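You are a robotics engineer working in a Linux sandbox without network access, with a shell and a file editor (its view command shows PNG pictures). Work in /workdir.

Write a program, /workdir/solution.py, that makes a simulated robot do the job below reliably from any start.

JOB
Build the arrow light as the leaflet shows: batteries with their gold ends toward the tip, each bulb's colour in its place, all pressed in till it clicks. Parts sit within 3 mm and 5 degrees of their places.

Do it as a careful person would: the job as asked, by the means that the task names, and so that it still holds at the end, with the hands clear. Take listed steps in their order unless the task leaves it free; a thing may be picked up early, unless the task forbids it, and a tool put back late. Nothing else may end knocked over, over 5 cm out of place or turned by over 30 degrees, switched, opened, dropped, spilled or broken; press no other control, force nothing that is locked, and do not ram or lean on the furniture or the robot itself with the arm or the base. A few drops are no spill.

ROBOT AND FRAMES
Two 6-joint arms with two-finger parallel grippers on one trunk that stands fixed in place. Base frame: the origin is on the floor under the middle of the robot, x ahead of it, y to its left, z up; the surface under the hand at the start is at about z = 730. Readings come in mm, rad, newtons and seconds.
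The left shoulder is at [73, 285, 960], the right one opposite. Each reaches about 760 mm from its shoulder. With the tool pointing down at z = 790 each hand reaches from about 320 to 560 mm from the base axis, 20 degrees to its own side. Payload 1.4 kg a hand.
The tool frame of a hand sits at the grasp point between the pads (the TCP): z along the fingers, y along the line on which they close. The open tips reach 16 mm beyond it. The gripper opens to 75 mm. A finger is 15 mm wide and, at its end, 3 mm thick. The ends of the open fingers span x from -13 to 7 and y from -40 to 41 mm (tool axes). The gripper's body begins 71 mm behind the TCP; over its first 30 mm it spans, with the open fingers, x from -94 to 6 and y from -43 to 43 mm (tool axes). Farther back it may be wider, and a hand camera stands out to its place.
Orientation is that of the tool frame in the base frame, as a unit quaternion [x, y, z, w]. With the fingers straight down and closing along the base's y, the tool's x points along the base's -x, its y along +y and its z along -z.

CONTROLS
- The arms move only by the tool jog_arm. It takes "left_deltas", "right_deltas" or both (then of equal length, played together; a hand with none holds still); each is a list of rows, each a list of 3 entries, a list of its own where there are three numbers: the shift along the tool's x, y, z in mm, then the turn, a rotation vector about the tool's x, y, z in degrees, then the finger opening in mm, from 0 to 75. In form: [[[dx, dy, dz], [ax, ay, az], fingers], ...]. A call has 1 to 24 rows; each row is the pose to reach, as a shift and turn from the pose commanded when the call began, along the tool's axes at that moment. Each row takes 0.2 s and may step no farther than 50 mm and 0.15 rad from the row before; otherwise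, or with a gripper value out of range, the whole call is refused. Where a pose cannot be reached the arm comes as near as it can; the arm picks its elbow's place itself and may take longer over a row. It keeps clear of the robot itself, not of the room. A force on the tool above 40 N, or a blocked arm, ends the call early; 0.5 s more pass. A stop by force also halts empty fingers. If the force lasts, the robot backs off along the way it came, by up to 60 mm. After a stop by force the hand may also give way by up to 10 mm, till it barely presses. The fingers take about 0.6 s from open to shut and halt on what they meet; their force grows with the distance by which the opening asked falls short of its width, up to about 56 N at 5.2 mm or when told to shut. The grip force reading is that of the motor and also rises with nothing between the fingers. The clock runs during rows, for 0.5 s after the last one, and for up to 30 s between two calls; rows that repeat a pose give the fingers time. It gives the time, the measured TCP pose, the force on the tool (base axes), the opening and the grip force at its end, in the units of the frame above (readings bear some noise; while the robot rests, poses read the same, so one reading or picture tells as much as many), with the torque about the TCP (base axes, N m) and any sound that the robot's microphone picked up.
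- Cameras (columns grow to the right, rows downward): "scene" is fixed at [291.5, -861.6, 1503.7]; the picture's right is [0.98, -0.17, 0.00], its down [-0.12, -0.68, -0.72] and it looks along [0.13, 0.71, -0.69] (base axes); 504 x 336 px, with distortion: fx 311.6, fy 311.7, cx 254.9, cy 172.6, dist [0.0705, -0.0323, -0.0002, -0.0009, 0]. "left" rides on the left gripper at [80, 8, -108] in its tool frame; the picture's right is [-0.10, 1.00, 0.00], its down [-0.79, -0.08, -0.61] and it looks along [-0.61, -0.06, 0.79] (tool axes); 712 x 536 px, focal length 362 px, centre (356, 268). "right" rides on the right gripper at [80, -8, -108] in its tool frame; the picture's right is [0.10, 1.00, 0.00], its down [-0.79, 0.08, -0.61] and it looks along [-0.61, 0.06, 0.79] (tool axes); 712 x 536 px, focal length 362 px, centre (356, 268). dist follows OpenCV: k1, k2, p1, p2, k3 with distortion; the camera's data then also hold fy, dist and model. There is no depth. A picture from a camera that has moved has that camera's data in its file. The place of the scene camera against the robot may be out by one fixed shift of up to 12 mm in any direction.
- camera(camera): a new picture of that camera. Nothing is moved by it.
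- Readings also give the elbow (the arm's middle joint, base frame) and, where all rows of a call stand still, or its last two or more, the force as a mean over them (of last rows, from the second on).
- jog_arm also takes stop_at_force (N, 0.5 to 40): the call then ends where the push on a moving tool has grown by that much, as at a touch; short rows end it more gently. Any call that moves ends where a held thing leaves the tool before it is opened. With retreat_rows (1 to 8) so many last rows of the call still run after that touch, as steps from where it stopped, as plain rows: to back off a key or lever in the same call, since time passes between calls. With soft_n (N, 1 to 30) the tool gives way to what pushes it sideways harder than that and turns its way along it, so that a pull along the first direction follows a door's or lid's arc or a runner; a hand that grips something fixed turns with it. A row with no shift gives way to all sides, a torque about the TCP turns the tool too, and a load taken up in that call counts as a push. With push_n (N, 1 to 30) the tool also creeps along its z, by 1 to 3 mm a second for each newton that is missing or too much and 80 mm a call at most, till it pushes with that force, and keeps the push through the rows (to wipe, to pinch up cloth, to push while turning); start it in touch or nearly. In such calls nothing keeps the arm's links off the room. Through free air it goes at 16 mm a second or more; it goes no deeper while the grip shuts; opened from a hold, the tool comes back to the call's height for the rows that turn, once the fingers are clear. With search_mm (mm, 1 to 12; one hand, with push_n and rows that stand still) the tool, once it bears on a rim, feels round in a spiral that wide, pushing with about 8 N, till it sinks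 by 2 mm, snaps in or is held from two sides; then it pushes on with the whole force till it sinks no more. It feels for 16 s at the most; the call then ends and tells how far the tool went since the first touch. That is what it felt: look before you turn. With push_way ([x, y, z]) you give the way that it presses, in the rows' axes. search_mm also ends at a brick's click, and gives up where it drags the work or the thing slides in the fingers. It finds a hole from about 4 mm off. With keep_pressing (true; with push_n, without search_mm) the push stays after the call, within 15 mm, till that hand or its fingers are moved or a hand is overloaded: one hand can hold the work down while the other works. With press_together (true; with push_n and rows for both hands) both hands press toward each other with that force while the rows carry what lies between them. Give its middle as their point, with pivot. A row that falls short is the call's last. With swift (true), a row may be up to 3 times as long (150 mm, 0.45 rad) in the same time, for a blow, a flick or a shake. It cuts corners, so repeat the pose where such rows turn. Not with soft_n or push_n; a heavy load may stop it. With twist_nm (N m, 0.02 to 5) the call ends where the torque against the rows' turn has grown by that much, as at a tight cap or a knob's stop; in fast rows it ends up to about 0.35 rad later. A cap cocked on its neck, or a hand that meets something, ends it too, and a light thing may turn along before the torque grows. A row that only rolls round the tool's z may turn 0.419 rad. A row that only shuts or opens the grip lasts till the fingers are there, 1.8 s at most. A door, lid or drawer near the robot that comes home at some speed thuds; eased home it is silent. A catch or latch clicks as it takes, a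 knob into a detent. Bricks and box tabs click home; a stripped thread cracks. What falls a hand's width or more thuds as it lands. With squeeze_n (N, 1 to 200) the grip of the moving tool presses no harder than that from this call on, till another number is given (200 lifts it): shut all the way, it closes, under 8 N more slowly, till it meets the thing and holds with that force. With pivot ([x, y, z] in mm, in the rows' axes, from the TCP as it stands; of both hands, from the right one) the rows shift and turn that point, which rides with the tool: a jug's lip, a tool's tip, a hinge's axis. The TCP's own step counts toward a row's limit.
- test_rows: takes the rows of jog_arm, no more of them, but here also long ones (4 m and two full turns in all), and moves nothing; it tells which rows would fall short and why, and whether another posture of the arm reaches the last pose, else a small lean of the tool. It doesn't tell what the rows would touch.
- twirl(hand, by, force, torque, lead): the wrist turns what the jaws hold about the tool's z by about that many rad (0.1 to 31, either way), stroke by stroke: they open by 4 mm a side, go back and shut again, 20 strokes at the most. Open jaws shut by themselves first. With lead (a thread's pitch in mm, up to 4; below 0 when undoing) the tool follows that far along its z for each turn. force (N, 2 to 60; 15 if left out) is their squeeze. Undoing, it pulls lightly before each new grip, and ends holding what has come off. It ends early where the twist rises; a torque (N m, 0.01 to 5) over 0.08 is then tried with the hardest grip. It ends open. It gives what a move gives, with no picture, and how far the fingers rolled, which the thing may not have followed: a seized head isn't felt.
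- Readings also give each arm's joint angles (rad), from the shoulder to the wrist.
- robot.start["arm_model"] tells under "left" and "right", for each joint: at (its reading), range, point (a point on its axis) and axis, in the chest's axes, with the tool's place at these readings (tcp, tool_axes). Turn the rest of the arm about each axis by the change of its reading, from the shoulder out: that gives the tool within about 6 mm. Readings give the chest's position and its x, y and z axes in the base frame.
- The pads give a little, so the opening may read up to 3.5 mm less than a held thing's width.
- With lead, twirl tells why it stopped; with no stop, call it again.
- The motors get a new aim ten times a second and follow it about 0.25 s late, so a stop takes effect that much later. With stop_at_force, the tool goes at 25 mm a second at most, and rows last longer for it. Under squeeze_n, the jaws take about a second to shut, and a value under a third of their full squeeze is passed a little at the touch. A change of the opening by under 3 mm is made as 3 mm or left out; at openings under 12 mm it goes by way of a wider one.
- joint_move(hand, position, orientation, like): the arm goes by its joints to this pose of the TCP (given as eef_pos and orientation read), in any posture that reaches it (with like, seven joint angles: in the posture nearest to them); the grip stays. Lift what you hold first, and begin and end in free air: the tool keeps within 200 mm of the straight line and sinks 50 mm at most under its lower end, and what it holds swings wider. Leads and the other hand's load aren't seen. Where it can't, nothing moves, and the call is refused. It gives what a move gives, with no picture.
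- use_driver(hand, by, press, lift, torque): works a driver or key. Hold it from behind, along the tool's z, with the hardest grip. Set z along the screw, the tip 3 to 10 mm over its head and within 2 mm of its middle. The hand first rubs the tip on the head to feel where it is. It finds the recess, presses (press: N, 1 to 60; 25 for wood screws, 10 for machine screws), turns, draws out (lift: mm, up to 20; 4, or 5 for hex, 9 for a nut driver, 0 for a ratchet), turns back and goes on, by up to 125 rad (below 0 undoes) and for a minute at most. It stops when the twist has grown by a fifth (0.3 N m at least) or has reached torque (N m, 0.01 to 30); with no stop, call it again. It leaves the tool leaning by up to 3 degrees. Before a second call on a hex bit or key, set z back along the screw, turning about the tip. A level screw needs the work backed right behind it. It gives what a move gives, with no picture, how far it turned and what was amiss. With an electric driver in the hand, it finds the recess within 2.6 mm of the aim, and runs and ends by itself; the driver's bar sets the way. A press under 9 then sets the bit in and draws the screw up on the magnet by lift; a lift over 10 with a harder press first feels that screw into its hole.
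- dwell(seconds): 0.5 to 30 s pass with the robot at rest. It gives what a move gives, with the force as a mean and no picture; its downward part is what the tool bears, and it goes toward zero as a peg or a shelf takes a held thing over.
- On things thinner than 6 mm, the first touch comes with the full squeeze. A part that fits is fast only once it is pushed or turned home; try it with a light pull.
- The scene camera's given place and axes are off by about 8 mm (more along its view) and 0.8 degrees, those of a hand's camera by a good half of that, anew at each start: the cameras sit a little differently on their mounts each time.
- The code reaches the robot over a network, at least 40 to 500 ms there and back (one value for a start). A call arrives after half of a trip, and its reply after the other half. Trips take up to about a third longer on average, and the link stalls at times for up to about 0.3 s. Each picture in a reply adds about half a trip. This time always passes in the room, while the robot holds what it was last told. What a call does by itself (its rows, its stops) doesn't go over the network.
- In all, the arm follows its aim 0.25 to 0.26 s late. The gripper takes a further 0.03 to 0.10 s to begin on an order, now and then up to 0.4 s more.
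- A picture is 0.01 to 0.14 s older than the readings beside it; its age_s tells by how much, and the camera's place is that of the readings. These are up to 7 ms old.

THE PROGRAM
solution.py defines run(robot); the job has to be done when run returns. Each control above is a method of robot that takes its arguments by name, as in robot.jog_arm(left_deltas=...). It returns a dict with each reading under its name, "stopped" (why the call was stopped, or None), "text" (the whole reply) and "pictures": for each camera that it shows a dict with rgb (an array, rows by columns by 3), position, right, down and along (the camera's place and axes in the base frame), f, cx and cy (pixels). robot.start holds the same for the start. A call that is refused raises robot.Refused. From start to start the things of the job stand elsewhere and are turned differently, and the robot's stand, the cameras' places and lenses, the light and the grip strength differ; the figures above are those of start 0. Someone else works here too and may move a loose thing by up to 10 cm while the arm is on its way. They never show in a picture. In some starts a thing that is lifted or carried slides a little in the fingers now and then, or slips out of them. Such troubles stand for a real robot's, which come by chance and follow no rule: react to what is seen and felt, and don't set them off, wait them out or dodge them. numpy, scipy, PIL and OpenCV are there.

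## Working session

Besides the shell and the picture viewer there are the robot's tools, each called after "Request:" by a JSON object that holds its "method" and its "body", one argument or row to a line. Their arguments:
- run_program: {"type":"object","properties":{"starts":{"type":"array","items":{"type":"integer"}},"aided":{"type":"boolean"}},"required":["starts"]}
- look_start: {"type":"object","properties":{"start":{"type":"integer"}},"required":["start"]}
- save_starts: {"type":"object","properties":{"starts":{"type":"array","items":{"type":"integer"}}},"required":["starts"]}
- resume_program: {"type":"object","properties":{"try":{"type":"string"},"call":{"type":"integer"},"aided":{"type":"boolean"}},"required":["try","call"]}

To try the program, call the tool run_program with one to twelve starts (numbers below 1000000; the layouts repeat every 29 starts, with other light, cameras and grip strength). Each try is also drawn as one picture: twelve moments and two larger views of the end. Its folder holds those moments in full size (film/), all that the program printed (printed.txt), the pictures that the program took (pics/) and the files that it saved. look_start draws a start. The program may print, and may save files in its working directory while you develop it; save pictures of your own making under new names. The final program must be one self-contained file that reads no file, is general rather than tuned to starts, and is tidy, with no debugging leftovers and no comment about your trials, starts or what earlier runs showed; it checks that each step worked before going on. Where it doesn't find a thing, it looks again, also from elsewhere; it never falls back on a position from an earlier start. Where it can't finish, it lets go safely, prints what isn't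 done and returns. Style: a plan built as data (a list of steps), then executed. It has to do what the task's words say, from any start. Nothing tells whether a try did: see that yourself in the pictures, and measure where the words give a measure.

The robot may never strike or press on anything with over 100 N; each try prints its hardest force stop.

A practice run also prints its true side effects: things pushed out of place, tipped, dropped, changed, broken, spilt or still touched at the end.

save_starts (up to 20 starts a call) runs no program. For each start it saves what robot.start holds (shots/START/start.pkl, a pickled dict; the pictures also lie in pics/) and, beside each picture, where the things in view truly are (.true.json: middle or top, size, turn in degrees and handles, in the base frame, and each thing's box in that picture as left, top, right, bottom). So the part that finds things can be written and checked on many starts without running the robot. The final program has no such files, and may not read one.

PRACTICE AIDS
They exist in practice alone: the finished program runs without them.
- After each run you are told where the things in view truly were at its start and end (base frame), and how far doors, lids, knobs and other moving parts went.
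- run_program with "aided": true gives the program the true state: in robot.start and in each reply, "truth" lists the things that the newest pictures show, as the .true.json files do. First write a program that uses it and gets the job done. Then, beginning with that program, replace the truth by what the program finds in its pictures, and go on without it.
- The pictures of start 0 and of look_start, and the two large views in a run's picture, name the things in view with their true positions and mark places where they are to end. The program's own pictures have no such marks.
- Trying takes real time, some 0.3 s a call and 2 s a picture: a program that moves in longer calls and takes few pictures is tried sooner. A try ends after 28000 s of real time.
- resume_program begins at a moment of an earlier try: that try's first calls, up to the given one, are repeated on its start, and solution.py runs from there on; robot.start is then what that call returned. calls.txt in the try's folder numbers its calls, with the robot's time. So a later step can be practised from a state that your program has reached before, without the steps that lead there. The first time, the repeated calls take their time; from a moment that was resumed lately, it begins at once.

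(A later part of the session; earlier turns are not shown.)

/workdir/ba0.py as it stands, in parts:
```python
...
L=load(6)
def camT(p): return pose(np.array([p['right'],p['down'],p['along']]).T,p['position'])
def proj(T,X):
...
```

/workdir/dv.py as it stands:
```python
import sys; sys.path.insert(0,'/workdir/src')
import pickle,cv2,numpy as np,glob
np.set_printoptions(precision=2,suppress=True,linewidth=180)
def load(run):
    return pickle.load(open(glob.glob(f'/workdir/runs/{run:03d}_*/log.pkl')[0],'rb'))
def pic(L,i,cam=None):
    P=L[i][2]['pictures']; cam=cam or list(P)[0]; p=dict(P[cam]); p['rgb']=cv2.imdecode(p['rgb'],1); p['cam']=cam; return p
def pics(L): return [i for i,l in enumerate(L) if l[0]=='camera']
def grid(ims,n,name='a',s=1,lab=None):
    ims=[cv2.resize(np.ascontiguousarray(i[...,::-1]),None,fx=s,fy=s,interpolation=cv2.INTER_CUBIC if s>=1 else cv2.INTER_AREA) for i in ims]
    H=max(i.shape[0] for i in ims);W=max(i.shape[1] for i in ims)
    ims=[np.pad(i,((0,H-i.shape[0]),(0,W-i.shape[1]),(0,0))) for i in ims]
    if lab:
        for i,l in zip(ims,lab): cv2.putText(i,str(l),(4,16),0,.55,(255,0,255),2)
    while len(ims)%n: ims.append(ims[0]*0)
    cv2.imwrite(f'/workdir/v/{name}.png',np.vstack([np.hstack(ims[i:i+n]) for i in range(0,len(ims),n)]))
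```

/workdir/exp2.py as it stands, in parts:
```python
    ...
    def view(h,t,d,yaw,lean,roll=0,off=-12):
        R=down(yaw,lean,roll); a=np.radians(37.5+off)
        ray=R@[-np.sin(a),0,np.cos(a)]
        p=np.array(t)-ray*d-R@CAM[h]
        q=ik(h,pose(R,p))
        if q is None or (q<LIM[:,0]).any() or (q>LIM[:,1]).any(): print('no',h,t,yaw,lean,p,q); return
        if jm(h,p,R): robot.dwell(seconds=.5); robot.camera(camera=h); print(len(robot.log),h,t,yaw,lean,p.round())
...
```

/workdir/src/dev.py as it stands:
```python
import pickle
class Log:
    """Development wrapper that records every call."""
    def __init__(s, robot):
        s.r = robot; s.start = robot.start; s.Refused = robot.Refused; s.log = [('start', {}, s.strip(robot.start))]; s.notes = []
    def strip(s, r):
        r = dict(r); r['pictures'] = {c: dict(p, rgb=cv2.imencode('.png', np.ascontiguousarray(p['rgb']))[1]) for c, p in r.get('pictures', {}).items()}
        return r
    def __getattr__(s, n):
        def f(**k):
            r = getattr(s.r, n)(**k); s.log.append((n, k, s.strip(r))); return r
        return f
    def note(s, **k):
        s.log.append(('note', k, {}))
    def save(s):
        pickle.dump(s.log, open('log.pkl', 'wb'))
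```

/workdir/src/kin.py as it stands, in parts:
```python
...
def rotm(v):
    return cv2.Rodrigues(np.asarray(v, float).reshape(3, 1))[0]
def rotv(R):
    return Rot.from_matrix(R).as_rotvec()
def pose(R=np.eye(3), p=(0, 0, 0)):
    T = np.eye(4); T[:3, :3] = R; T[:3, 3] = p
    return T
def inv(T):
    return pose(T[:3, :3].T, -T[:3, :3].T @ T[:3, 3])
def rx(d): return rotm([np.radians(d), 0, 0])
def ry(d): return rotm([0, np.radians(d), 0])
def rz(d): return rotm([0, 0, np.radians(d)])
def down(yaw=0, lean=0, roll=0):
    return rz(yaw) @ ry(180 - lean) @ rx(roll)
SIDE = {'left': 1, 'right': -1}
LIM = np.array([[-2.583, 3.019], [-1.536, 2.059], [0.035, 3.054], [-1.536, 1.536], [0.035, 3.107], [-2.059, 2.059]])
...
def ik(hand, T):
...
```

```bash
cd /workdir; cat > src/vis.py <<'E'
# ---------------------------------------------------------------- pictures and outline fitting

def apply(T, X):
    return np.asarray(X, float) @ T[:3, :3].T + T[:3, 3]


def unit(v):
    v = np.asarray(v, float)
    return v / np.maximum(np.linalg.norm(v, axis=-1, keepdims=True), 1e-9)


def ring(r, z, n=32, at=(0, 0)):
    a = (np.arange(n) + .5) * 2 * np.pi / n
    return np.c_[at[0] + r * np.cos(a), at[1] + r * np.sin(a), np.full(n, float(z))]


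def inset(poly, d):
    """The counter-clockwise polygon with every side moved inward by d."""
    t = unit(np.roll(poly, -1, 0) - poly)
    n = np.c_[-t[:, 1], t[:, 0]]
    m = np.roll(n, 1, 0)
    return poly + d * (n + m) / (1 + (n * m).sum(1, keepdims=True))


def at_height(poly, z):
    return np.c_[poly, np.full(len(poly), float(z))]


class Shape:
    """Edge samples of a rigid thing, with the convex solids that may hide them.

    Each sample has a point, a tangent, a direction toward the side on which its colour channel is
    the higher one (zero where that depends on the light) and the channel's number."""

    def __init__(self):
        self.rows = np.zeros((0, 10))
        self.planes = np.zeros((0, 14, 4))

    def line(self, a, b, side, channel, step=5.):
        a, b = np.array(a, float), np.array(b, float)
        n = max(1, int(round(np.linalg.norm(b - a) / step)))
        P = a + (b - a) * ((np.arange(n) + .5) / n)[:, None]
        self.rows = np.vstack([self.rows, np.c_[P, np.tile(np.r_[unit(b - a), side, channel], (n, 1))]])

    def outline(self, poly, z, inward, channel, step=5.):
        P = at_height(poly, z)
        for a, b in zip(P, np.roll(P, -1, 0)):
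            self.line(a, b, inward * np.cross([0, 0, 1], unit(b - a)), channel, step)

    def circle(self, at, r, z, inward, channel, n=16):
        out = ring(1, 0, n)
        self.rows = np.vstack([self.rows, np.c_[ring(r, z, n, at), np.cross([0, 0, 1], out), -inward * out, np.full(n, channel)]])

    def prism(self, poly, z0, z1):
        t = unit(np.roll(poly, -1, 0) - poly)
        n = np.c_[t[:, 1], -t[:, 0], np.zeros(len(t))]
        planes = np.vstack([np.c_[n, (n[:, :2] * poly).sum(1)], [0, 0, -1, -z0]] + [[0, 0, 1, z1]] * (13 - len(t)))
        self.planes = np.concatenate([self.planes, planes[None]])

    def post(self, at, r, z0, z1):
        self.prism(ring(r, 0, 12, at)[:, :2], z0, z1)

    def wall(self, poly, thick, z0, z1):
        inner = inset(poly, thick)
        for i in range(len(poly)):
            self.prism(np.array([poly[i - 1], poly[i], inner[i], inner[i - 1]]), z0, z1)

    def hidden(self, P, eye):
        """Which of the points are behind a solid, seen from eye (all in the thing's frame)."""
        if not len(self.planes) or not len(P):
            return np.zeros(len(P), bool)
        n, d = self.planes[..., :3], self.planes[..., 3] - .25
        rate = np.einsum('mkj,nj->nmk', n, P - eye)
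        t = (d - n @ eye) / np.where(np.abs(rate) < 1e-9, 1e-9, rate)
        enter = np.where(rate <= -1e-9, t, -np.inf).max(2)
        leave = np.where(rate > -1e-9, t, np.inf).min(2)
        return ((enter < leave) & (enter < 1) & (leave > 0)).any(1)

    def samples(self, view, T):
        """Visible samples as (points, normals in the picture, signed flags, channels); T: thing to camera."""
        P, t, side, channel = self.rows[:, :3], self.rows[:, 3:6], self.rows[:, 6:9], self.rows[:, 9].astype(int)
        px = view.pixels(apply(T, P))
        along = view.pixels(apply(T, P + .5 * t)) - px
        normal = unit(np.c_[-along[:, 1], along[:, 0]])
        sign = ((view.pixels(apply(T, P + .5 * side)) - px) * normal).sum(1)
        normal[sign < 0] *= -1
        ok = view.free(px) & (apply(T, P)[:, 2] > 40) & (np.linalg.norm(along, axis=1) > .1)
        ok[ok] = ~self.hidden(P[ok], inv(T)[:3, 3])
        return P[ok], normal[ok], np.abs(sign[ok]) > 1e-6, channel[ok]


GREY, TEAL, RED, YELLOW, BLUE, ANY = range(6)


class View:
    """One picture with its colour channels."""

    def __init__(self, picture):
        self.rgb = np.ascontiguousarray(picture['rgb'])
        self.f, self.centre = picture['f'], np.array([picture['cx'], picture['cy']]) - .5
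        axes = np.array([picture['right'], picture['down'], picture['along']]).T
        self.read = pose(Rot.from_matrix(axes).as_matrix(), picture['position'])
        self.mask = np.ones(self.rgb.shape[:2], bool)
        im = cv2.GaussianBlur(self.rgb.astype(np.float32), (0, 0), .7)
        self.im = im * (170 / max(30., np.percentile(im[:300].mean(2), 70)))

    def pixels(self, X):
        return X[..., :2] / np.maximum(X[..., 2:], 1.) * self.f + self.centre

    def rays(self, px):
        px = np.asarray(px, float)
        return np.concatenate([(px - self.centre) / self.f, np.ones(px.shape[:-1] + (1,))], -1)

    def free(self, px):
        h, w = self.mask.shape
        i = np.round(np.clip(px, -1, 9999)).astype(int)
        ok = (i[:, 0] > 3) & (i[:, 1] > 3) & (i[:, 0] < w - 4) & (i[:, 1] < h - 4)
        ok[ok] = self.mask[i[ok, 1], i[ok, 0]]
        return ok

    def edges(self, px, normal, signed, channel, reach):
        """Offsets (pixels along the normals) and strengths of the best edges near px."""
        s = np.arange(-reach - 1, reach + 1.01, .5)
        tangent = np.c_[-normal[:, 1], normal[:, 0]]
        strip = 0
        for k in (-1., 0., 1.):
            at = ((px + k * tangent)[:, None] + s[None, :, None] * normal[:, None]).astype(np.float32)
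            strip = strip + cv2.remap(self.im, at[..., 0], at[..., 1], cv2.INTER_LINEAR, borderMode=cv2.BORDER_REPLICATE) / 3
        slope = strip[:, 2:] - strip[:, :-2]
        mix = np.array([[.33, .34, .33], [-1, .7, .3], [1, -.6, -.4], [.4, .6, -1], [-.8, -.2, 1], [0, 0, 0]])
        g = np.einsum('nsc,nc->ns', slope, mix[channel])
        g = np.where(signed[:, None], g, np.abs(g))
        g = np.where((channel == ANY)[:, None], np.linalg.norm(slope, axis=2) / 1.5, g)
        mid, s = g[:, 1:-1], s[2:-2]
        peak = (mid >= g[:, :-2]) & (mid > g[:, 2:]) & (mid > 2.5)
        score = np.where(peak, np.minimum(np.abs(mid), 40) ** .5 * np.exp(-.5 * (s / (.8 * reach)) ** 2), 0)
        k, i = score.argmax(1), np.arange(len(px))
        a, b, c = g[i, k], g[i, k + 1], g[i, k + 2]
        return s[k] + .25 * (a - c) / np.minimum(a - 2 * b + c, -1e-6), np.where(score[i, k] > 0, b, 0)


def nudge(T, x):
    """T after a small turn x[:3] and shift x[3:] in its own frame."""
    return T @ pose(rotm(x[:3]), x[3:])


def gap(T, U):
    """The small turn and shift in T's frame that lead from T to U."""
    D = inv(T) @ U
    return np.r_[rotv(D[:3, :3]), D[:3, 3]]


def edge_equations(view, shape, T, reach):
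    """Normal equations for nudging T (thing to camera) onto the picture's edges, and each sample's hit."""
    P, normal, signed, channel = shape.samples(view, T)
    if len(P) < 4:
        return np.zeros((6, 6)), np.zeros(6), np.zeros(0, bool)
    X = apply(T, P)
    off, strength = view.edges(view.pixels(X), normal, signed, channel, reach)
    grad = np.c_[normal, -(normal * X[:, :2]).sum(1) / X[:, 2]] * (view.f / X[:, 2:]) @ T[:3, :3]
    J = np.c_[np.cross(P, grad), grad]
    w = np.minimum(strength / 12, 1) / (1 + (off / (.3 * reach)) ** 2) ** 2
    return (J.T * w) @ J, (J.T * w) @ off, (strength > 0) & (np.abs(off) < 1.2)


def fit(sights, shape, T, doubt, reaches=(8, 8, 5, 5, 3, 3, 2, 2)):
    """Fits a thing's pose to the edges in sights, a list of (view, pose of its camera).

    doubt is the inverse covariance of the first guess T. Gives the pose, the share and the number of
    samples that lie on edges, and what the pictures alone say as an inverse covariance."""
    first = T
    for reach in reaches:
        parts = [edge_equations(view, shape, inv(C) @ T, reach) for view, C in sights]
        H, g = sum(p[0] for p in parts), sum(p[1] for p in parts)
        T = nudge(T, np.linalg.solve(H + doubt, 1.3 * g + doubt @ gap(T, first)))
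    hits = np.concatenate([p[2] for p in parts])
    return T, hits.mean() if len(hits) else 0., int(hits.sum()), H


def spread(turn, shift):
    """Inverse covariance from the spreads of the turn (degrees) and of the shift (mm)."""
    return np.diag(np.r_[np.radians(turn) * np.ones(3), shift * np.ones(3)] ** -2.)
E
cat > mk.py <<'E'
import sys
exec(''.join(open(f'/workdir/src/{n}.py').read()+'\n' for n in ('kin','vis')))
from dv import *
def draw(v,shape,T,im=None,s=2,col=(255,0,0)):
    if im is None: im=cv2.resize(v.rgb,None,fx=s,fy=s,interpolation=cv2.INTER_CUBIC)
    P=shape.samples(v,T)[0]
    for p in v.pixels(apply(T,P)): cv2.circle(im,tuple(np.round((p+.5)*s-.5).astype(int).tolist()),1,col,-1)
    return im
def rough_mask(v):
    m=np.ones(v.mask.shape,np.uint8)
    cv2.fillPoly(m,[np.array([[250,215],[275,240],[280,400],[445,400],[430,200],[470,200],[680,400],[712,536],[0,536],[60,400]])],0); v.mask=m>0
def shapefit(make,g,views,Ts,rounds=(5,4,3,2,2,2),fix=()):
    # joint fit of shape parameters and poses; make(g) must keep the number of rows
    names=[k for k in g if k not in fix]
    for reach in rounds:
        S=make(g); D=[]
        for k in names:
            h=dict(g);h[k]+=.01;D.append((make(h).rows[:,:3]-S.rows[:,:3])/.01)
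        D=np.array(D);n=len(names);N=n+6*len(views);H=np.eye(N)*1e-2;b=np.zeros(N);rs=[]
        for i,(v,T) in enumerate(zip(views,Ts)):
            P,normal,signed,ch=S.samples(v,T);idx=[np.argmin(np.abs(S.rows[:,:3]-p).sum(1)) for p in P]
            X=apply(T,P);off,st=v.edges(v.pixels(X),normal,signed,ch,reach)
            grad=np.c_[normal,-(normal*X[:,:2]).sum(1)/X[:,2]]*(v.f/X[:,2:])@T[:3,:3]
            J=np.zeros((len(P),N));J[:,:n]=np.einsum('knj,nj->nk',D[:,idx],grad);J[:,n+6*i:n+6*i+6]=np.c_[np.cross(P,grad),grad]
            w=np.minimum(st/12,1)/(1+(off/(.3*reach))**2)**2
            H+=(J.T*w)@J;b+=(J.T*w)@off;rs.append(off[st>0])
        x=np.linalg.solve(H,b)*1.2
        for k,d in zip(names,x): g[k]+=d
        Ts=[nudge(T,x[n+6*i:n+6*i+6]) for i,T in enumerate(Ts)]
    print('mad',[round(float(np.median(np.abs(r))),2) for r in rs]);print({k:round(float(x),2) for k,x in g.items()})
    return g,Ts
E
cat > ba1.py <<'E'
exec(open('mk.py').read())
L=load(6)
def socks(g): return [(g[u],s*g['v']) for u in('u1','u2','u3') for s in(1,-1)]+[(g['uw'],g['vw']),(g['uw'],-g['vw']),(g['ut'],0)]
def arrow(g): return np.array([[g['t0'],-g['hw']],[g['un'],-g['hw']],[g['un'],-g['ww']],[g['t1'],0],[g['un'],g['ww']],[g['un'],g['hw']],[g['t0'],g['hw']]])
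class S2(Shape):
    def line(s,a,b,side,ch,step=5):
        L=np.linalg.norm(np.array(b,float)-a); Shape.line(s,a,b,side,ch,L/(20 if L>30 else 2))
def case(g):
    S=S2();A=arrow(g);S.wall(A,g['th'],0,g['zw'])
    S.outline(A,g['zw'],0,GREY);S.outline(inset(A,g['th']),g['zw'],-1,GREY);S.outline(A,0,-1,GREY)
    for c in socks(g): S.circle(c,g['ri'],g['zs'],-1,GREY);S.circle(c,g['ro'],g['zo'],1,GREY);S.circle(c,g['ro'],g['zf'],1,GREY);S.post(c,g['ro'],0,g['zo'])
    S.circle((g['us'],0),g['rp'],g['zp'],1,GREY);S.post((g['us'],0),g['rp'],0,g['zp'])
    for u in (g['b1'],g['b2']):
        S.outline(np.array([[u-g['bl'],-g['bw']],[u+g['bl'],-g['bw']],[u+g['bl'],g['bw']],[u-g['bl'],g['bw']]]),g['bz'],1,GREY)
        for a in (-1,1):
            for b in (-1,1):
                c=np.array([u+a*g['pu'],b*g['pv']]);Q=c+np.array([[-1,-1],[1,-1],[1,1],[-1,1]])*[g['pl'],g['pw']];S.outline(Q,g['pz'],1,GREY);S.prism(Q,0,g['pz'])
    return S
g=dict(u1=-114.8,u2=-63.7,u3=-13.5,v=33.5,uw=50.5,vw=52.3,ut=107.3,zs=40.7,zo=40,hw=55,un=30.3,ww=100,t0=-142.5,t1=142.5,zw=35,th=3,ri=6.3,ro=10,zf=3,us=53.6,rp=7,zp=40,b1=-91,b2=-33,bl=19,bw=5,bz=7,pu=14,pv=8.5,pl=3,pw=1.2,pz=16)
O=pose(rz(-4),[450,-10,730]);I=[3,6,9,12,15,18,21];V=[View(pic(L,i)) for i in I];Ts=[]
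for v in V:
    rough_mask(v);C=v.read@pose(rotm(np.radians([-.5,1,-.9])),[0,0,3])
    T,sh,n,H=fit([(v,C)],case(g),O,spread(3,10),(14,14,10,8,8,5,5,3,3));Ts.append(inv(C)@T);print(sh,n)
g,Ts=shapefit(case,g,V,Ts,(5,5,4,4,3,3,3,2,2,2,2),fix=('t0','t1'))
grid([draw(V[i],case(g),Ts[i])[:640] for i in (5,6)],1)
E
python3 ba1.py
```

```text
0.5098039215686274 416
0.48216833095577744 338
0.4992987377279102 356
0.568503937007874 361
0.6323296354992076 399
0.4350282485875706 231
0.46005509641873277 334
mad [0.09, 0.07, 0.08, 0.08, 0.09, 0.08, 0.08]
{'u1': -114.47, 'u2': -64.47, 'u3': -14.47, 'v': 33.0, 'uw': 49.53, 'vw': 51.98, 'ut': 105.55, 'zs': 40.45, 'zo': 41.03, 'hw': 55.01, 'un': 27.51, 'ww': 100.03, 't0': -142.5, 't1': 142.5, 'zw': 32.91, 'th': 3.09, 'ri': 6.02, 'ro': 9.58, 'zf': 9.26, 'us': 52.51, 'rp': 8.03, 'zp': 37.28, 'b1': -93.46, 'b2': -35.45, 'bl': 17.95, 'bw': 4.94, 'bz': 12.77, 'pu': 13.0, 'pv': 9.18, 'pl': 2.96, 'pw': 1.47, 'pz': 20.37}
```

View /workdir/v/a.png

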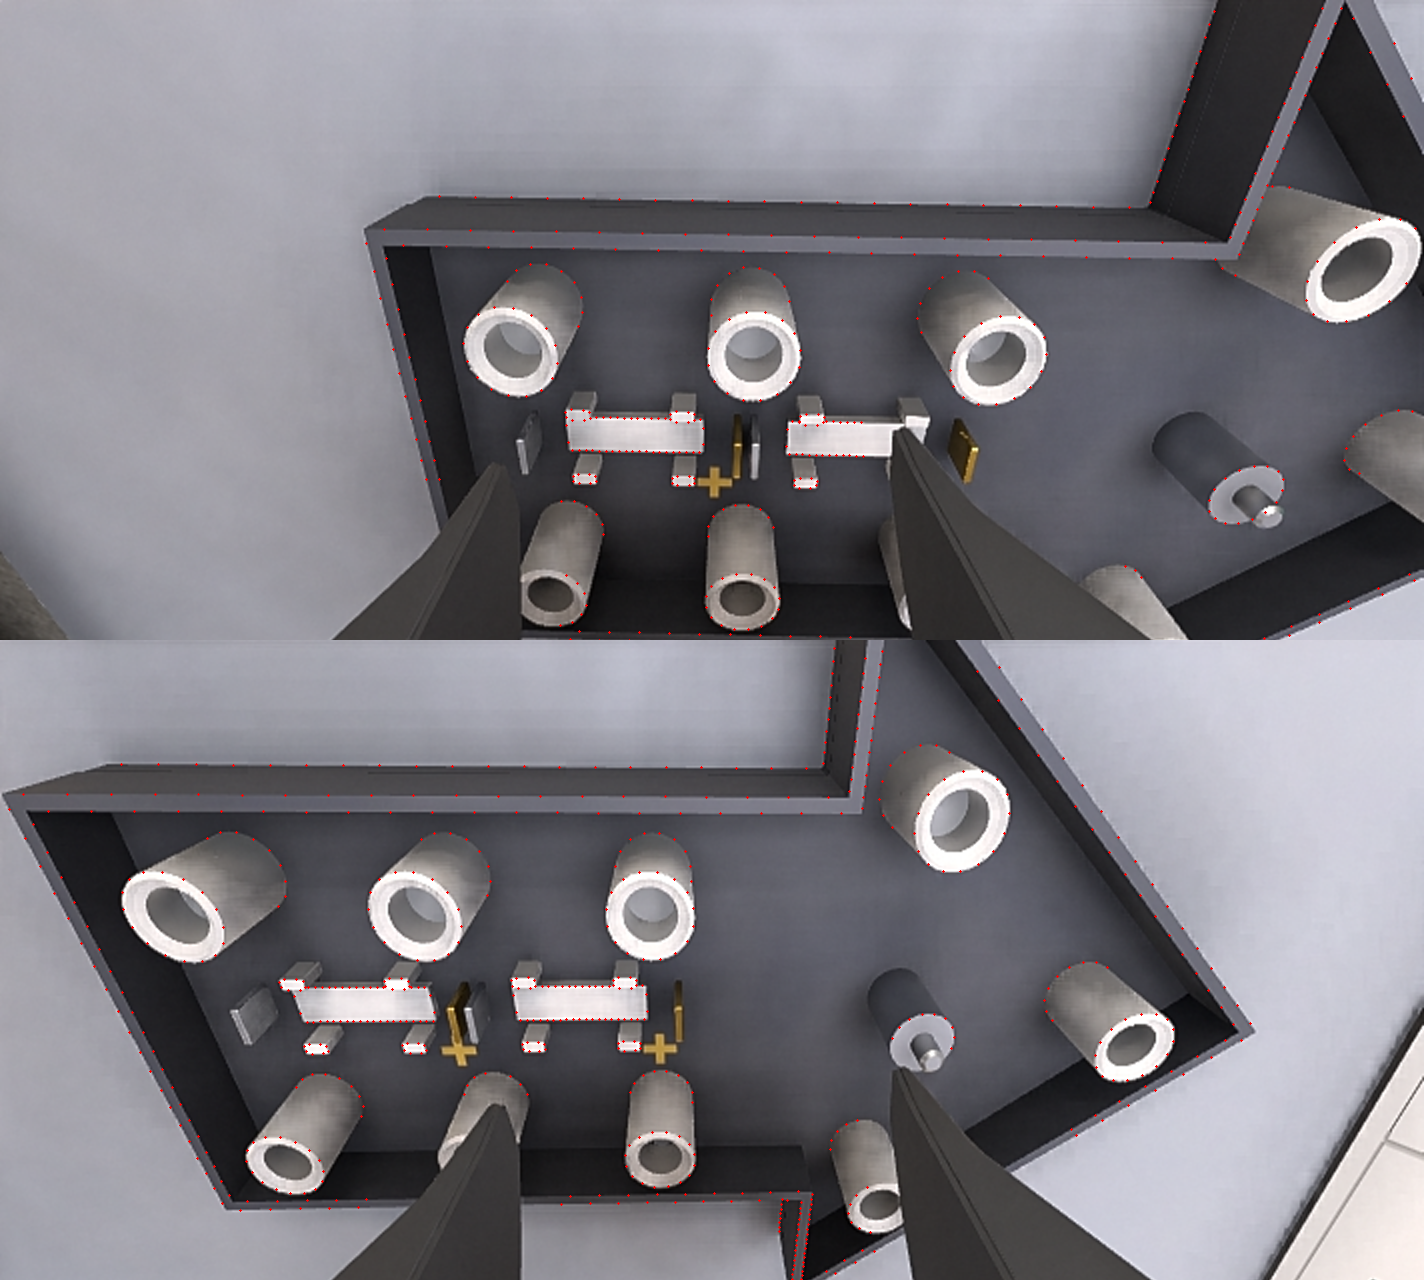

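```bash
cd /workdir; cat > ba2.py <<'E'
exec(open('mk.py').read())
L=load(6)
ARROW=np.array([[-142.5,-55],[27.5,-55],[27.5,-100],[142.5,0],[27.5,100],[27.5,55],[-142.5,55]])
SOCK=[(u,s*33) for u in(-114.5,-64.5,-14.5) for s in(1,-1)]+[(49.5,52),(49.5,-52),(105.5,0)]
class S2(Shape):
    def line(s,a,b,side,ch,step=5):
        L=np.linalg.norm(np.array(b,float)-a); Shape.line(s,a,b,side,ch,L/(20 if L>30 else 2))
def face(g):
    S=S2();A=inset(ARROW,g['in']);S.wall(A,g['th'],g['z0'],18);S.prism(A[[0,1,5,6]],g['z0'],g['zf']);S.prism(A[2:5],g['z0'],g['zf'])
    S.outline(A,18,1,TEAL);S.outline(inset(A,g['th']),18,0,GREY);S.outline(A,g['z0'],1,TEAL);S.outline(inset(A,g['th']),g['zf'],1,GREY)
    for c in SOCK: S.circle(c,g['r'],g['zf'],-1,TEAL)
    S.circle((52.5,0),g['rk'],g['zf'],-1,TEAL)
    for u in (g['p1'],g['p2']): S.circle((u,0),g['rp'],g['zp'],-1,TEAL)
    return S
g={'in':0,'th':3,'z0':0,'zf':3,'r':11,'rk':9,'p1':-99,'p2':-29,'rp':2.5,'zp':10}
O=pose(rz(-101),[469,283,751]);I=[24,27,30,33,36,39,45];V=[View(pic(L,i)) for i in I];Ts=[]
for v in V:
    rough_mask(v);C=v.read@pose(rotm(np.radians([0,1,-.9])),[0,0,3])
    T,sh,n,H=fit([(v,C)],face(g),O,spread(3,10),(14,14,10,8,8,5,5,3,3));Ts.append(inv(C)@T);print(sh,n)
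g,Ts=shapefit(face,g,V,Ts,(5,5,4,4,3,3,3,2,2,2,2))
im1=draw(V[3],face(g),Ts[3])[:640]
HOLD=lambda g:[(g['h0']+i*g['dh'],g['v1']) for i in range(5)]+[(g['h1']+i*g['dh'],g['v2']) for i in range(4)]
def board(g):
    S=S2();A=np.array([[-145,-g['w']],[145,-g['w']],[145,g['w']],[-145,g['w']]]);S.prism(A,0,9)
    S.outline(A,9,1,YELLOW)
    for c in HOLD(g): S.circle(c,g['ri'],g['z'],-1,GREY);S.circle(c,g['ro'],g['z'],0,GREY);S.post(c,g['ro'],9,g['z'])
    return S
g=dict(w=110,h0=-110,dh=55,v1=-80,h1=-82,v2=-28,ri=6.5,ro=11,z=23)
O=pose(rz(-90),[510,-345,730]);I=[49,52,55,58,61,82];V=[View(pic(L,i)) for i in I];Ts=[]
for v in V:
    rough_mask(v);C=v.read
    T,sh,n,H=fit([(v,C)],board(g),O,spread(3,10),(20,20,14,14,10,8,8,5,5,3,3));Ts.append(inv(C)@T);print(sh,n)
g,Ts=shapefit(board,g,V[:4],Ts[:4],(5,5,4,4,3,3,3,2,2,2,2))
grid([im1,draw(V[0],board(g),Ts[0])[:640]],1)
E
python3 ba2.py
```

```text
0.8311926605504587 453
0.7609942638623327 398
0.7245508982035929 363
0.7552941176470588 321
0.7115384615384616 333
0.7546296296296297 163
0.6854460093896714 146
mad [0.14, 0.1, 0.12, 0.08, 0.08, 0.12, 0.1]
{'in': -0.04, 'th': 3.07, 'z0': 0.07, 'zf': 4.04, 'r': 10.13, 'rk': 8.56, 'p1': -99.5, 'p2': -29.51, 'rp': 3.06, 'zp': 9.96}
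0.9742857142857143 341
0.9534883720930233 246
0.953405017921147 266
0.7931034482758621 207
0.8088235294117647 165
0.13934426229508196 17
mad [0.18, 0.13, 0.21, 0.48]
{'w': 110.04, 'h0': -110.01, 'dh': 54.97, 'v1': -80.07, 'h1': -82.52, 'v2': -28.09, 'ri': 6.26, 'ro': 10.92, 'z': 24.17}
```

View /workdir/v/a.png

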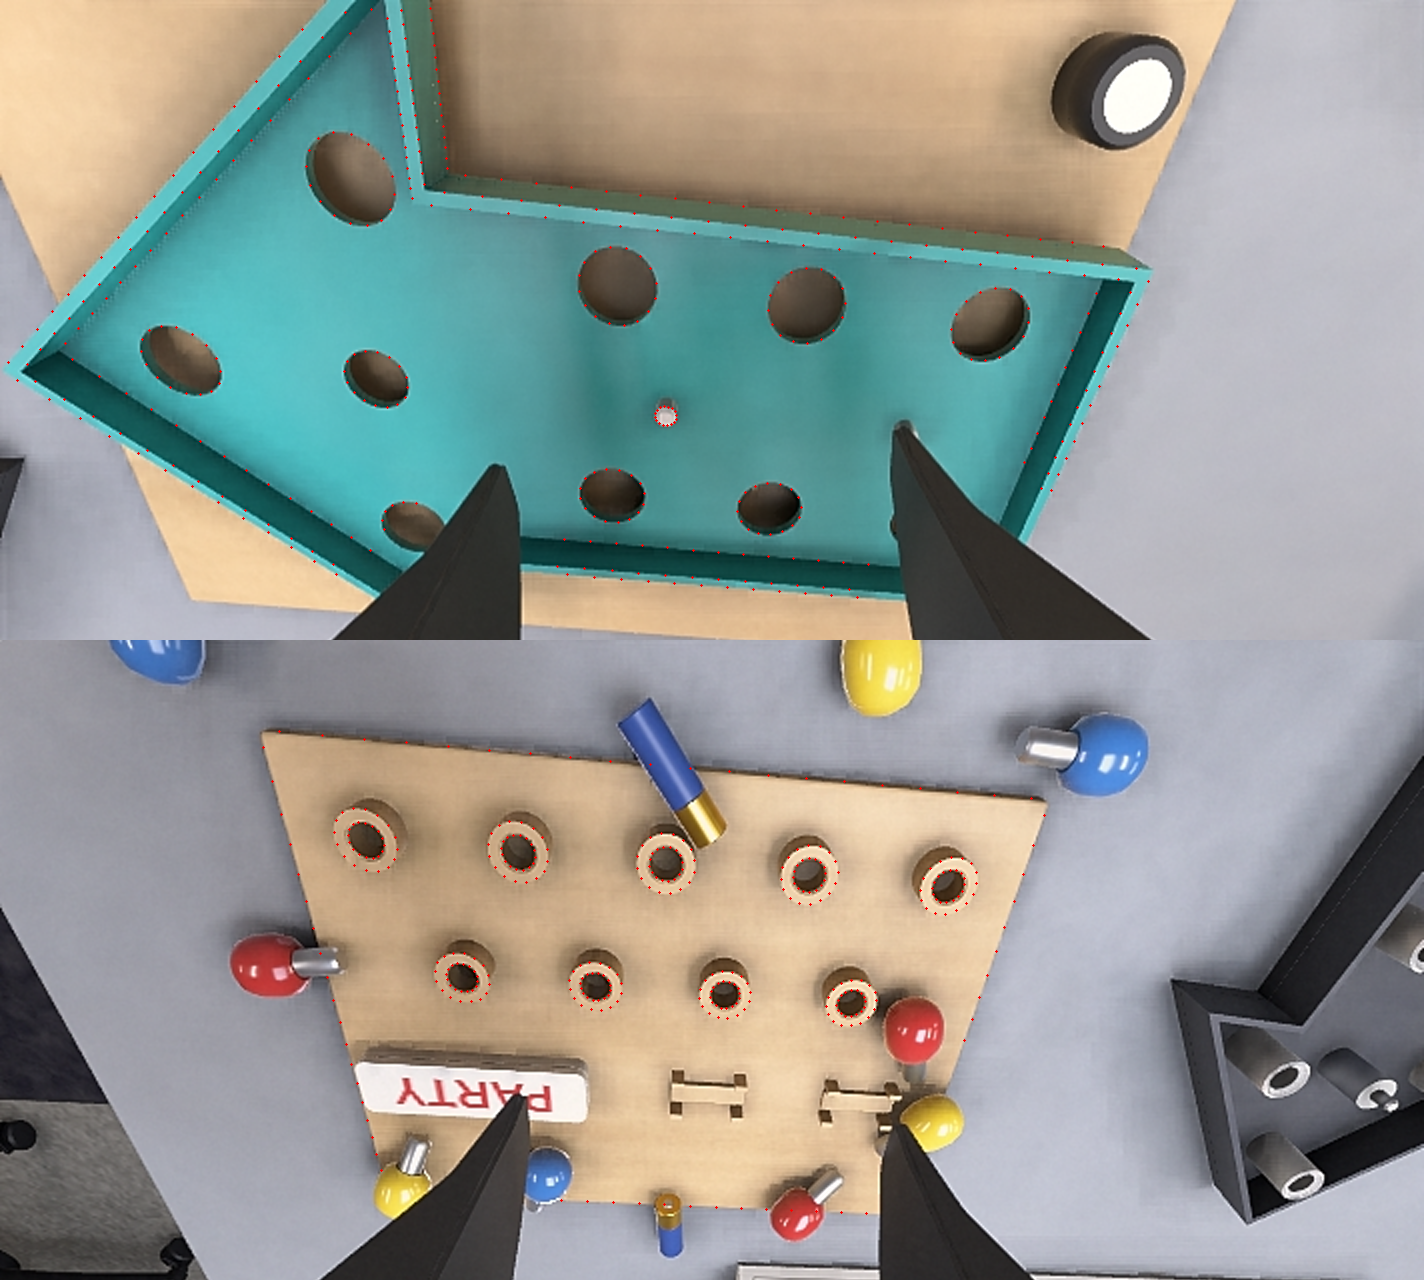

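```bash
cd /workdir; cat > exp3.py <<'E'
CAM={'left':np.array([80,8,-108.]),'right':np.array([80,-8,-108.])}
def run(robot):
    robot=Log(robot); rng=np.random.default_rng(1)
    def jm(h,p,R):
        try: robot.joint_move(hand=h,position=list(map(float,p)),orientation=Rot.from_matrix(R).as_quat().tolist()); return True
        except robot.Refused as e: print('refused',h,p,e)
    tr={t['name']:t for t in robot.start['truth']}
    case=np.array(tr['arrow light case']['centre']); face=np.array(tr['teal arrow face']['centre']); board=np.array([500,face[1]-660,740])
    for h,targets in (('left',[case,face]),('right',[case,board])):
        s=SIDE[h]
        jm(h,[300,220*s,850],down(0,0))
        for o in (75,60,45,30,15,0,75):
            robot.jog_arm(**{h+'_deltas':[[[0,0,0],[0,0,0],o]]*4})
            robot.camera(camera=h)
        n=0
        while n<30:
            t=targets[n%2]+rng.uniform(-1,1,3)*[50,50,0]
            az=np.degrees(np.arctan2(t[1]-300*s,t[0]-60))
            R=rz(az)@ry(-rng.uniform(-10,35))@rx(rng.uniform(-15,15))@down(rng.uniform(-110,110)); a=np.radians(25)
            p=t-R@[-np.sin(a),0,np.cos(a)]*rng.uniform(220,340)-R@CAM[h]
            q=ik(h,pose(R,p))
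            if q is None or (q<LIM[:,0]+.1).any() or (q>LIM[:,1]-.1).any() or p[2]<850 or (p+R@CAM[h])[2]<870 or (p+R@[-94,0,-71])[2]<850 or p[0]>580 or (p+R@CAM[h])[0]>600: continue
            if jm(h,p,R):
                robot.jog_arm(**{h+'_deltas':[[(rng.uniform(-1,1,3)*12).tolist(),(rng.uniform(-1,1,3)*4).tolist(),75]]*3}); robot.camera(camera=h); n+=1
        jm(h,[250,450*s,950],down())
    robot.save()
E
cat src/kin.py src/dev.py exp3.py > solution.py
```

```text
(no output)
```

Request:
{"method": "run_program", "body": {
  "starts": [1,5,15],
  "aided": true
}}

```text
start 1: the program ran to its end; ended at 262 s after 212 calls; force stops 0; side effects: none; picture: runs/007_start1/film.png
truly, at the start (base frame, mm): arrow light case middle [501.0, -14.0, 754.0], turned -90.0 degrees; teal arrow face middle [517.0, 299.0, 760.0], turned -94.0 degrees; white party plaque middle [464.0, -501.0, 746.0], turned -86.0 degrees; black switch knob middle [438.0, 431.0, 749.0], turned -94.0 degrees; blue and gold battery middle [473.0, -218.0, 746.0], turned -56.0 degrees; blue and gold battery middle [538.0, -392.0, 746.0], turned -161.0 degrees; red push-in bulb middle [620.0, -474.0, 750.0], turned -77.0 degrees; yellow push-in bulb middle [343.0, -487.0, 741.0], turned -25.0 degrees; blue push-in bulb middle [637.0, -412.0, 741.0], turned -49.0 degrees; red push-in bulb middle [480.0, -334.0, 762.0], turned -88.0 degrees; yellow push-in bulb middle [393.0, -426.0, 743.0], turned -148.0 degrees; blue push-in bulb middle [597.0, -322.0, 750.0], turned 112.0 degrees; red push-in bulb middle [478.0, -279.0, 762.0], turned -88.0 degrees; yellow push-in bulb middle [526.0, -443.0, 750.0], turned -85.0 degrees; blue push-in bulb middle [596.0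, -254.0, 750.0], turned -99.0 degrees; bulb board middle [509.0, -360.0, 741.0], turned -88.0 degrees
truly, at the end (base frame, mm): arrow light case middle [501.0, -14.0, 754.0], turned -90.0 degrees; teal arrow face middle [517.0, 299.0, 760.0], turned -94.0 degrees; white party plaque middle [464.0, -501.0, 746.0], turned -86.0 degrees; black switch knob middle [438.0, 431.0, 749.0], turned -94.0 degrees; blue and gold battery middle [473.0, -218.0, 746.0], turned -56.0 degrees; blue and gold battery middle [538.0, -392.0, 746.0], turned -161.0 degrees; red push-in bulb middle [620.0, -474.0, 750.0], turned -77.0 degrees; yellow push-in bulb middle [343.0, -487.0, 741.0], turned -25.0 degrees; blue push-in bulb middle [637.0, -412.0, 741.0], turned -49.0 degrees; red push-in bulb middle [480.0, -334.0, 762.0], turned -88.0 degrees; yellow push-in bulb middle [393.0, -426.0, 743.0], turned -148.0 degrees; blue push-in bulb middle [597.0, -322.0, 750.0], turned 112.0 degrees; red push-in bulb middle [478.0, -279.0, 762.0], turned -88.0 degrees; yellow push-in bulb middle [526.0, -443.0, 750.0], turned -85.0 degrees; blue push-in bulb middle [596.0, -254.0, 750.0], turned -99.0 degrees; yellow birthday t-shirt middle [300.0, 569.0, 758.0], its own corners (two of the hem, then the upper outer ends) [[237.0, 587.0, 732.0], [266.0, 500.0, 732.0], [296.0, 473.0, 731.0], [256.0, 651.0, 731.0]], the middle of its top edge [400.0, 548.0, 732.0], 20% lying open

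start 5: the program ran to its end; ended at 243 s after 212 calls; force stops 0; side effects: none; picture: runs/007_start5/film.png
truly, at the start (base frame, mm): arrow light case middle [445.0, 3.0, 754.0], turned 171.0 degrees; teal arrow face middle [526.0, 302.0, 760.0], turned -95.0 degrees; white party plaque middle [494.0, -450.0, 746.0], turned 28.0 degrees; black switch knob middle [449.0, 436.0, 749.0], turned -95.0 degrees; blue and gold battery middle [570.0, -186.0, 737.0], turned 168.0 degrees; blue and gold battery middle [540.0, -320.0, 750.0], turned -90.0 degrees; red push-in bulb middle [605.0, -291.0, 750.0], turned -102.0 degrees; yellow push-in bulb middle [375.0, -246.0, 743.0], turned 151.0 degrees; blue push-in bulb middle [363.0, -472.0, 741.0], turned 180.0 degrees; red push-in bulb middle [609.0, -453.0, 750.0], turned 146.0 degrees; yellow push-in bulb middle [389.0, -349.0, 743.0], turned -110.0 degrees; blue push-in bulb middle [474.0, -207.0, 750.0], turned 127.0 degrees; red push-in bulb middle [482.0, -263.0, 762.0], turned -90.0 degrees; yellow push-in bulb middle [657.0, -228.0, 741.0], turned 20.0 degrees; blue push-in bulb middle [579.0, -351.0, 750.0], turned 132.0 degrees; bulb board middle [510.0, -345.0, 741.0], turned -90.0 degrees
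truly, at the end (base frame, mm): arrow light case middle [445.0, 3.0, 754.0], turned 171.0 degrees; teal arrow face middle [526.0, 302.0, 760.0], turned -95.0 degrees; white party plaque middle [494.0, -450.0, 746.0], turned 28.0 degrees; black switch knob middle [449.0, 436.0, 749.0], turned -95.0 degrees; blue and gold battery middle [570.0, -186.0, 737.0], turned 168.0 degrees; blue and gold battery middle [540.0, -320.0, 750.0], turned -90.0 degrees; red push-in bulb middle [605.0, -291.0, 750.0], turned -102.0 degrees; yellow push-in bulb middle [375.0, -246.0, 743.0], turned 151.0 degrees; blue push-in bulb middle [363.0, -472.0, 741.0], turned 180.0 degrees; red push-in bulb middle [609.0, -453.0, 750.0], turned 146.0 degrees; yellow push-in bulb middle [389.0, -349.0, 743.0], turned -110.0 degrees; blue push-in bulb middle [474.0, -207.0, 750.0], turned 127.0 degrees; red push-in bulb middle [482.0, -263.0, 762.0], turned -90.0 degrees; yellow push-in bulb middle [657.0, -228.0, 741.0], turned 20.0 degrees; blue push-in bulb middle [579.0, -351.0, 750.0], turned 132.0 degrees; yellow birthday t-shirt middle [300.0, 569.0, 758.0], its own corners (two of the hem, then the upper outer ends) [[237.0, 587.0, 732.0], [266.0, 500.0, 732.0], [296.0, 473.0, 731.0], [256.0, 651.0, 731.0]], the middle of its top edge [400.0, 548.0, 732.0], 20% lying open

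start 15: the program ran to its end; ended at 211 s after 212 calls; force stops 0; side effects: none; picture: runs/007_start15/film.png
truly, at the start (base frame, mm): arrow light case middle [492.0, -15.0, 754.0], turned 1.0 degrees; teal arrow face middle [477.0, 288.0, 760.0], turned -104.0 degrees; white party plaque middle [436.0, -506.0, 744.0], turned 134.0 degrees; black switch knob middle [423.0, 433.0, 749.0], turned -104.0 degrees; blue and gold battery middle [403.0, -304.0, 746.0], turned 143.0 degrees; blue and gold battery middle [616.0, -334.0, 746.0], turned -20.0 degrees; red push-in bulb middle [635.0, -371.0, 743.0], turned 30.0 degrees; yellow push-in bulb middle [402.0, -202.0, 750.0], turned 124.0 degrees; blue push-in bulb middle [519.0, -420.0, 750.0], turned 24.0 degrees; red push-in bulb middle [482.0, -318.0, 762.0], turned -90.0 degrees; yellow push-in bulb middle [590.0, -476.0, 750.0], turned -108.0 degrees; blue push-in bulb middle [611.0, -240.0, 750.0], turned -71.0 degrees; red push-in bulb middle [541.0, -173.0, 741.0], turned 104.0 degrees; yellow push-in bulb middle [367.0, -339.0, 741.0], turned -147.0 degrees; blue push-in bulb middle [472.0, -136.0, 741.0], turned -131.0 degrees; bulb board middle [510.0, -345.0, 741.0], turned -90.0 degrees
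truly, at the end (base frame, mm): arrow light case middle [436.0, -1.0, 754.0], turned 4.0 degrees; teal arrow face middle [477.0, 288.0, 760.0], turned -104.0 degrees; white party plaque middle [436.0, -506.0, 744.0], turned 134.0 degrees; blue and gold battery middle [403.0, -304.0, 746.0], turned 143.0 degrees; blue and gold battery middle [616.0, -334.0, 746.0], turned -20.0 degrees; red push-in bulb middle [635.0, -371.0, 743.0], turned 30.0 degrees; yellow push-in bulb middle [402.0, -202.0, 750.0], turned 124.0 degrees; blue push-in bulb middle [519.0, -420.0, 750.0], turned 24.0 degrees; red push-in bulb middle [482.0, -318.0, 762.0], turned -90.0 degrees; yellow push-in bulb middle [590.0, -476.0, 750.0], turned -108.0 degrees; blue push-in bulb middle [611.0, -240.0, 750.0], turned -71.0 degrees; red push-in bulb middle [541.0, -173.0, 741.0], turned 104.0 degrees; yellow push-in bulb middle [367.0, -339.0, 741.0], turned -147.0 degrees; blue push-in bulb middle [472.0, -136.0, 741.0], turned -131.0 degrees; bulb board middle [510.0, -345.0, 741.0], turned -90.0 degrees; arrow face board middle [478.0, 290.0, 740.0], turned -104.0 degrees
```

```bash
cd /workdir; cat > src/shapes.py <<'E'
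# ---------------------------------------------------------------- the kit (mm; x toward the arrow's tip)

ARROW = np.array([[-142.5, -55], [27.5, -55], [27.5, -100], [142.5, 0], [27.5, 100], [27.5, 55], [-142.5, 55]])
SOCKETS = [(u, v) for u in (-114.5, -64.5, -14.5) for v in (33, -33)] + [(49.5, 52), (49.5, -52), (105.5, 0)]
CRADLES = [(-93.5, 0), (-35.5, 0)]
SHAFT = (52.5, 0)
PEGS = [(-99.5, 0), (-29.5, 0)]
HOLDERS = [(-110 + 55 * i, -80) for i in range(5)] + [(-82.5 + 55 * i, -28) for i in range(4)]
CASE_RIM, SOCKET_TOP, FACE_PLATE, FACE_RIM, BOARD_TOP = 33., 41., 4., 18., 9.


def oblong(at, half_x, half_y):
    return np.array(at) + np.array([[-1, -1], [1, -1], [1, 1], [-1, 1]]) * [half_x, half_y]


def add_sockets(shape):
    for at in SOCKETS:
        shape.circle(at, 6., SOCKET_TOP - .55, -1, GREY)
        shape.circle(at, 9.55, SOCKET_TOP, 1, GREY)
        shape.post(at, 9.5, 0, SOCKET_TOP - .6)


def add_face(shape, z):
    shape.wall(ARROW, 3, z, z + FACE_RIM)
    shape.prism(ARROW[[0, 1, 5, 6]], z, z + FACE_PLATE)
    shape.prism(ARROW[2:5], z, z + FACE_PLATE)
    shape.outline(ARROW, z + FACE_RIM, 1, TEAL)
    shape.outline(inset(ARROW, 3), z + FACE_RIM, -1, GREY)
    shape.outline(ARROW, z, 1, TEAL)


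def case_shape():
    shape = Shape()
    shape.wall(ARROW, 3, 0, CASE_RIM)
    shape.outline(ARROW, CASE_RIM, 0, GREY)
    shape.outline(inset(ARROW, 3), CASE_RIM, -1, GREY)
    shape.outline(ARROW, 0, -1, GREY)
    add_sockets(shape)
    shape.circle(SHAFT, 8, 37.3, 1, GREY)
    shape.post(SHAFT, 8, 0, 37)
    return shape


def face_shape():
    shape = Shape()
    add_face(shape, 0)
    for at in SOCKETS:
        shape.circle(at, 10.1, FACE_PLATE, -1, TEAL)
    shape.circle(SHAFT, 8.55, FACE_PLATE, -1, TEAL)
    return shape


def closed_shape():
    shape = Shape()
    add_face(shape, CASE_RIM)
    shape.wall(ARROW, 3, 0, CASE_RIM)
    shape.outline(ARROW, 0, -1, GREY)
    add_sockets(shape)
    return shape


def board_shape():
    shape = Shape()
    shape.outline(oblong((0, 0), 145, 110), BOARD_TOP, 1, YELLOW, 7.)
    for at in HOLDERS:
        shape.circle(at, 6.3, 23.6, -1, GREY)
        shape.circle(at, 10.9, 23.6, 0, GREY)
        shape.post(at, 10.9, 0, 23.4)
    return shape
E
sed -i "s/for n in ('kin','vis')/for n in ('kin','vis','shapes')/" mk.py
sed -i "s/def load(run):/def load(run,st='*'):/; s/{run:03d}_\*/{run:03d}_start{st}/" dv.py
cat > cal0.py <<'E'
exec(open('mk.py').read())
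SH={'arrow light case':(case_shape(),730),'teal arrow face':(face_shape(),751),'bulb board':(board_shape(),730)}
out={}
for st in (1,5,15):
    L=load(7,st);TR={}
    for i,l in enumerate(L):
        for t in l[2].get('truth',[]): TR[t['name']]=t
    for i in pics(L):
        for t in L[i][2]['truth']: TR[t['name']]=t
        p=pic(L,i);v=View(p);rough_mask(v);h=p['cam'];r=L[i-1][2]
        if r[h+'_gripper_width']<70: continue
        for n,(S,z) in SH.items():
            t=TR[n];O=pose(rz(t['yaw']),t['centre'][:2]+[z])
            if len(S.samples(v,inv(v.read)@O)[0])<200: continue
            best=None
            for dx,dy in [(0,0),(2.5,0),(-2.5,0),(0,2.5),(0,-2.5),(2.5,2.5),(-2.5,-2.5),(2.5,-2.5),(-2.5,2.5)]:
                C=v.read@pose(rotm(np.radians([dx,dy,0])))
                T,sh,k,H=fit([(v,C)],S,O,spread(2,10),(14,14,10,8,8,5,5,3,3,2,2))
                if best is None or sh>best[0]: best=(sh,k,inv(C)@T,H)
                if sh>.7: break
            if best[0]>.6 and best[1]>150: out.setdefault((st,h),[]).append(dict(i=i,n=n,O=O,T=best[2],H=best[3],read=v.read,q=np.delete(r[h+'_joint angles'],2),qprev=np.delete(L[i-2][2].get(h+'_joint angles',r[h+'_joint angles']),2),sh=best[0],tcp=pose(Rot.from_quat(r[h+'_orientation']).as_matrix(),r[h+'_eef_pos'])))
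print({k:len(v) for k,v in out.items()})
pickle.dump(out,open('cal0.pkl','wb'))
for k,D in out.items():
    M=np.array([gap(np.eye(4),inv(d['tcp'])@d['read']) for d in D]);print(k,M.mean(0)*[57.3,57.3,57.3,1,1,1],M.std(0).max())
    E=np.array([gap(d['read'],d['O']@inv(d['T'])) for d in D])*[57.3,57.3,57.3,1,1,1];print('   ',E.mean(0),E.std(0))
E
time python3 cal0.py
```

```text
{(1, 'left'): 33, (1, 'right'): 37, (5, 'left'): 35, (5, 'right'): 38, (15, 'left'): 27, (15, 'right'): 34}
(1, 'left') [ -28.48  -31.36   91.72   79.25    7.31 -108.27] 0.9331388339539446
    [-1.3   0.82 -2.08 -9.15 -5.7  -4.86] [1.46 1.55 1.18 5.42 6.1  4.22]
(1, 'right') [ -30.56  -27.71   81.05   80.09   -8.33 -106.68] 0.7170329475468902
    [ 1.44  0.7   0.83 -5.92 -1.12 -3.57] [1.25 1.25 0.97 3.64 5.29 2.08]
(5, 'left') [ -28.36  -31.29   91.8    79.4     7.98 -108.05] 0.7615293499237621
    [ 0.31  0.33  1.04  1.3  -5.2   7.36] [1.07 0.87 0.6  1.95 2.47 1.78]
(5, 'right') [ -30.55  -27.69   81.13   79.68   -7.94 -106.9 ] 0.43251386190207575
    [-0.64  1.18 -1.27 -8.35 -1.2   0.52] [0.66 0.45 0.43 1.97 2.8  1.94]
(15, 'left') [ -28.49  -31.4    91.69   79.47    8.31 -108.42] 0.8225886120635197
    [ 1.51  1.85  0.81 -4.48  1.07  0.4 ] [1.99 2.31 1.93 5.18 7.04 4.56]
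(15, 'right') [ -30.57  -27.75   81.02   79.47   -7.42 -106.67] 0.5249742846221228
    [ 1.1   2.18 -1.28 -8.23  1.81  0.56] [0.97 1.1  0.76 2.4  4.1  1.54]
real	0m41.330s
user	0m40.787s
sys	0m0.315s
```

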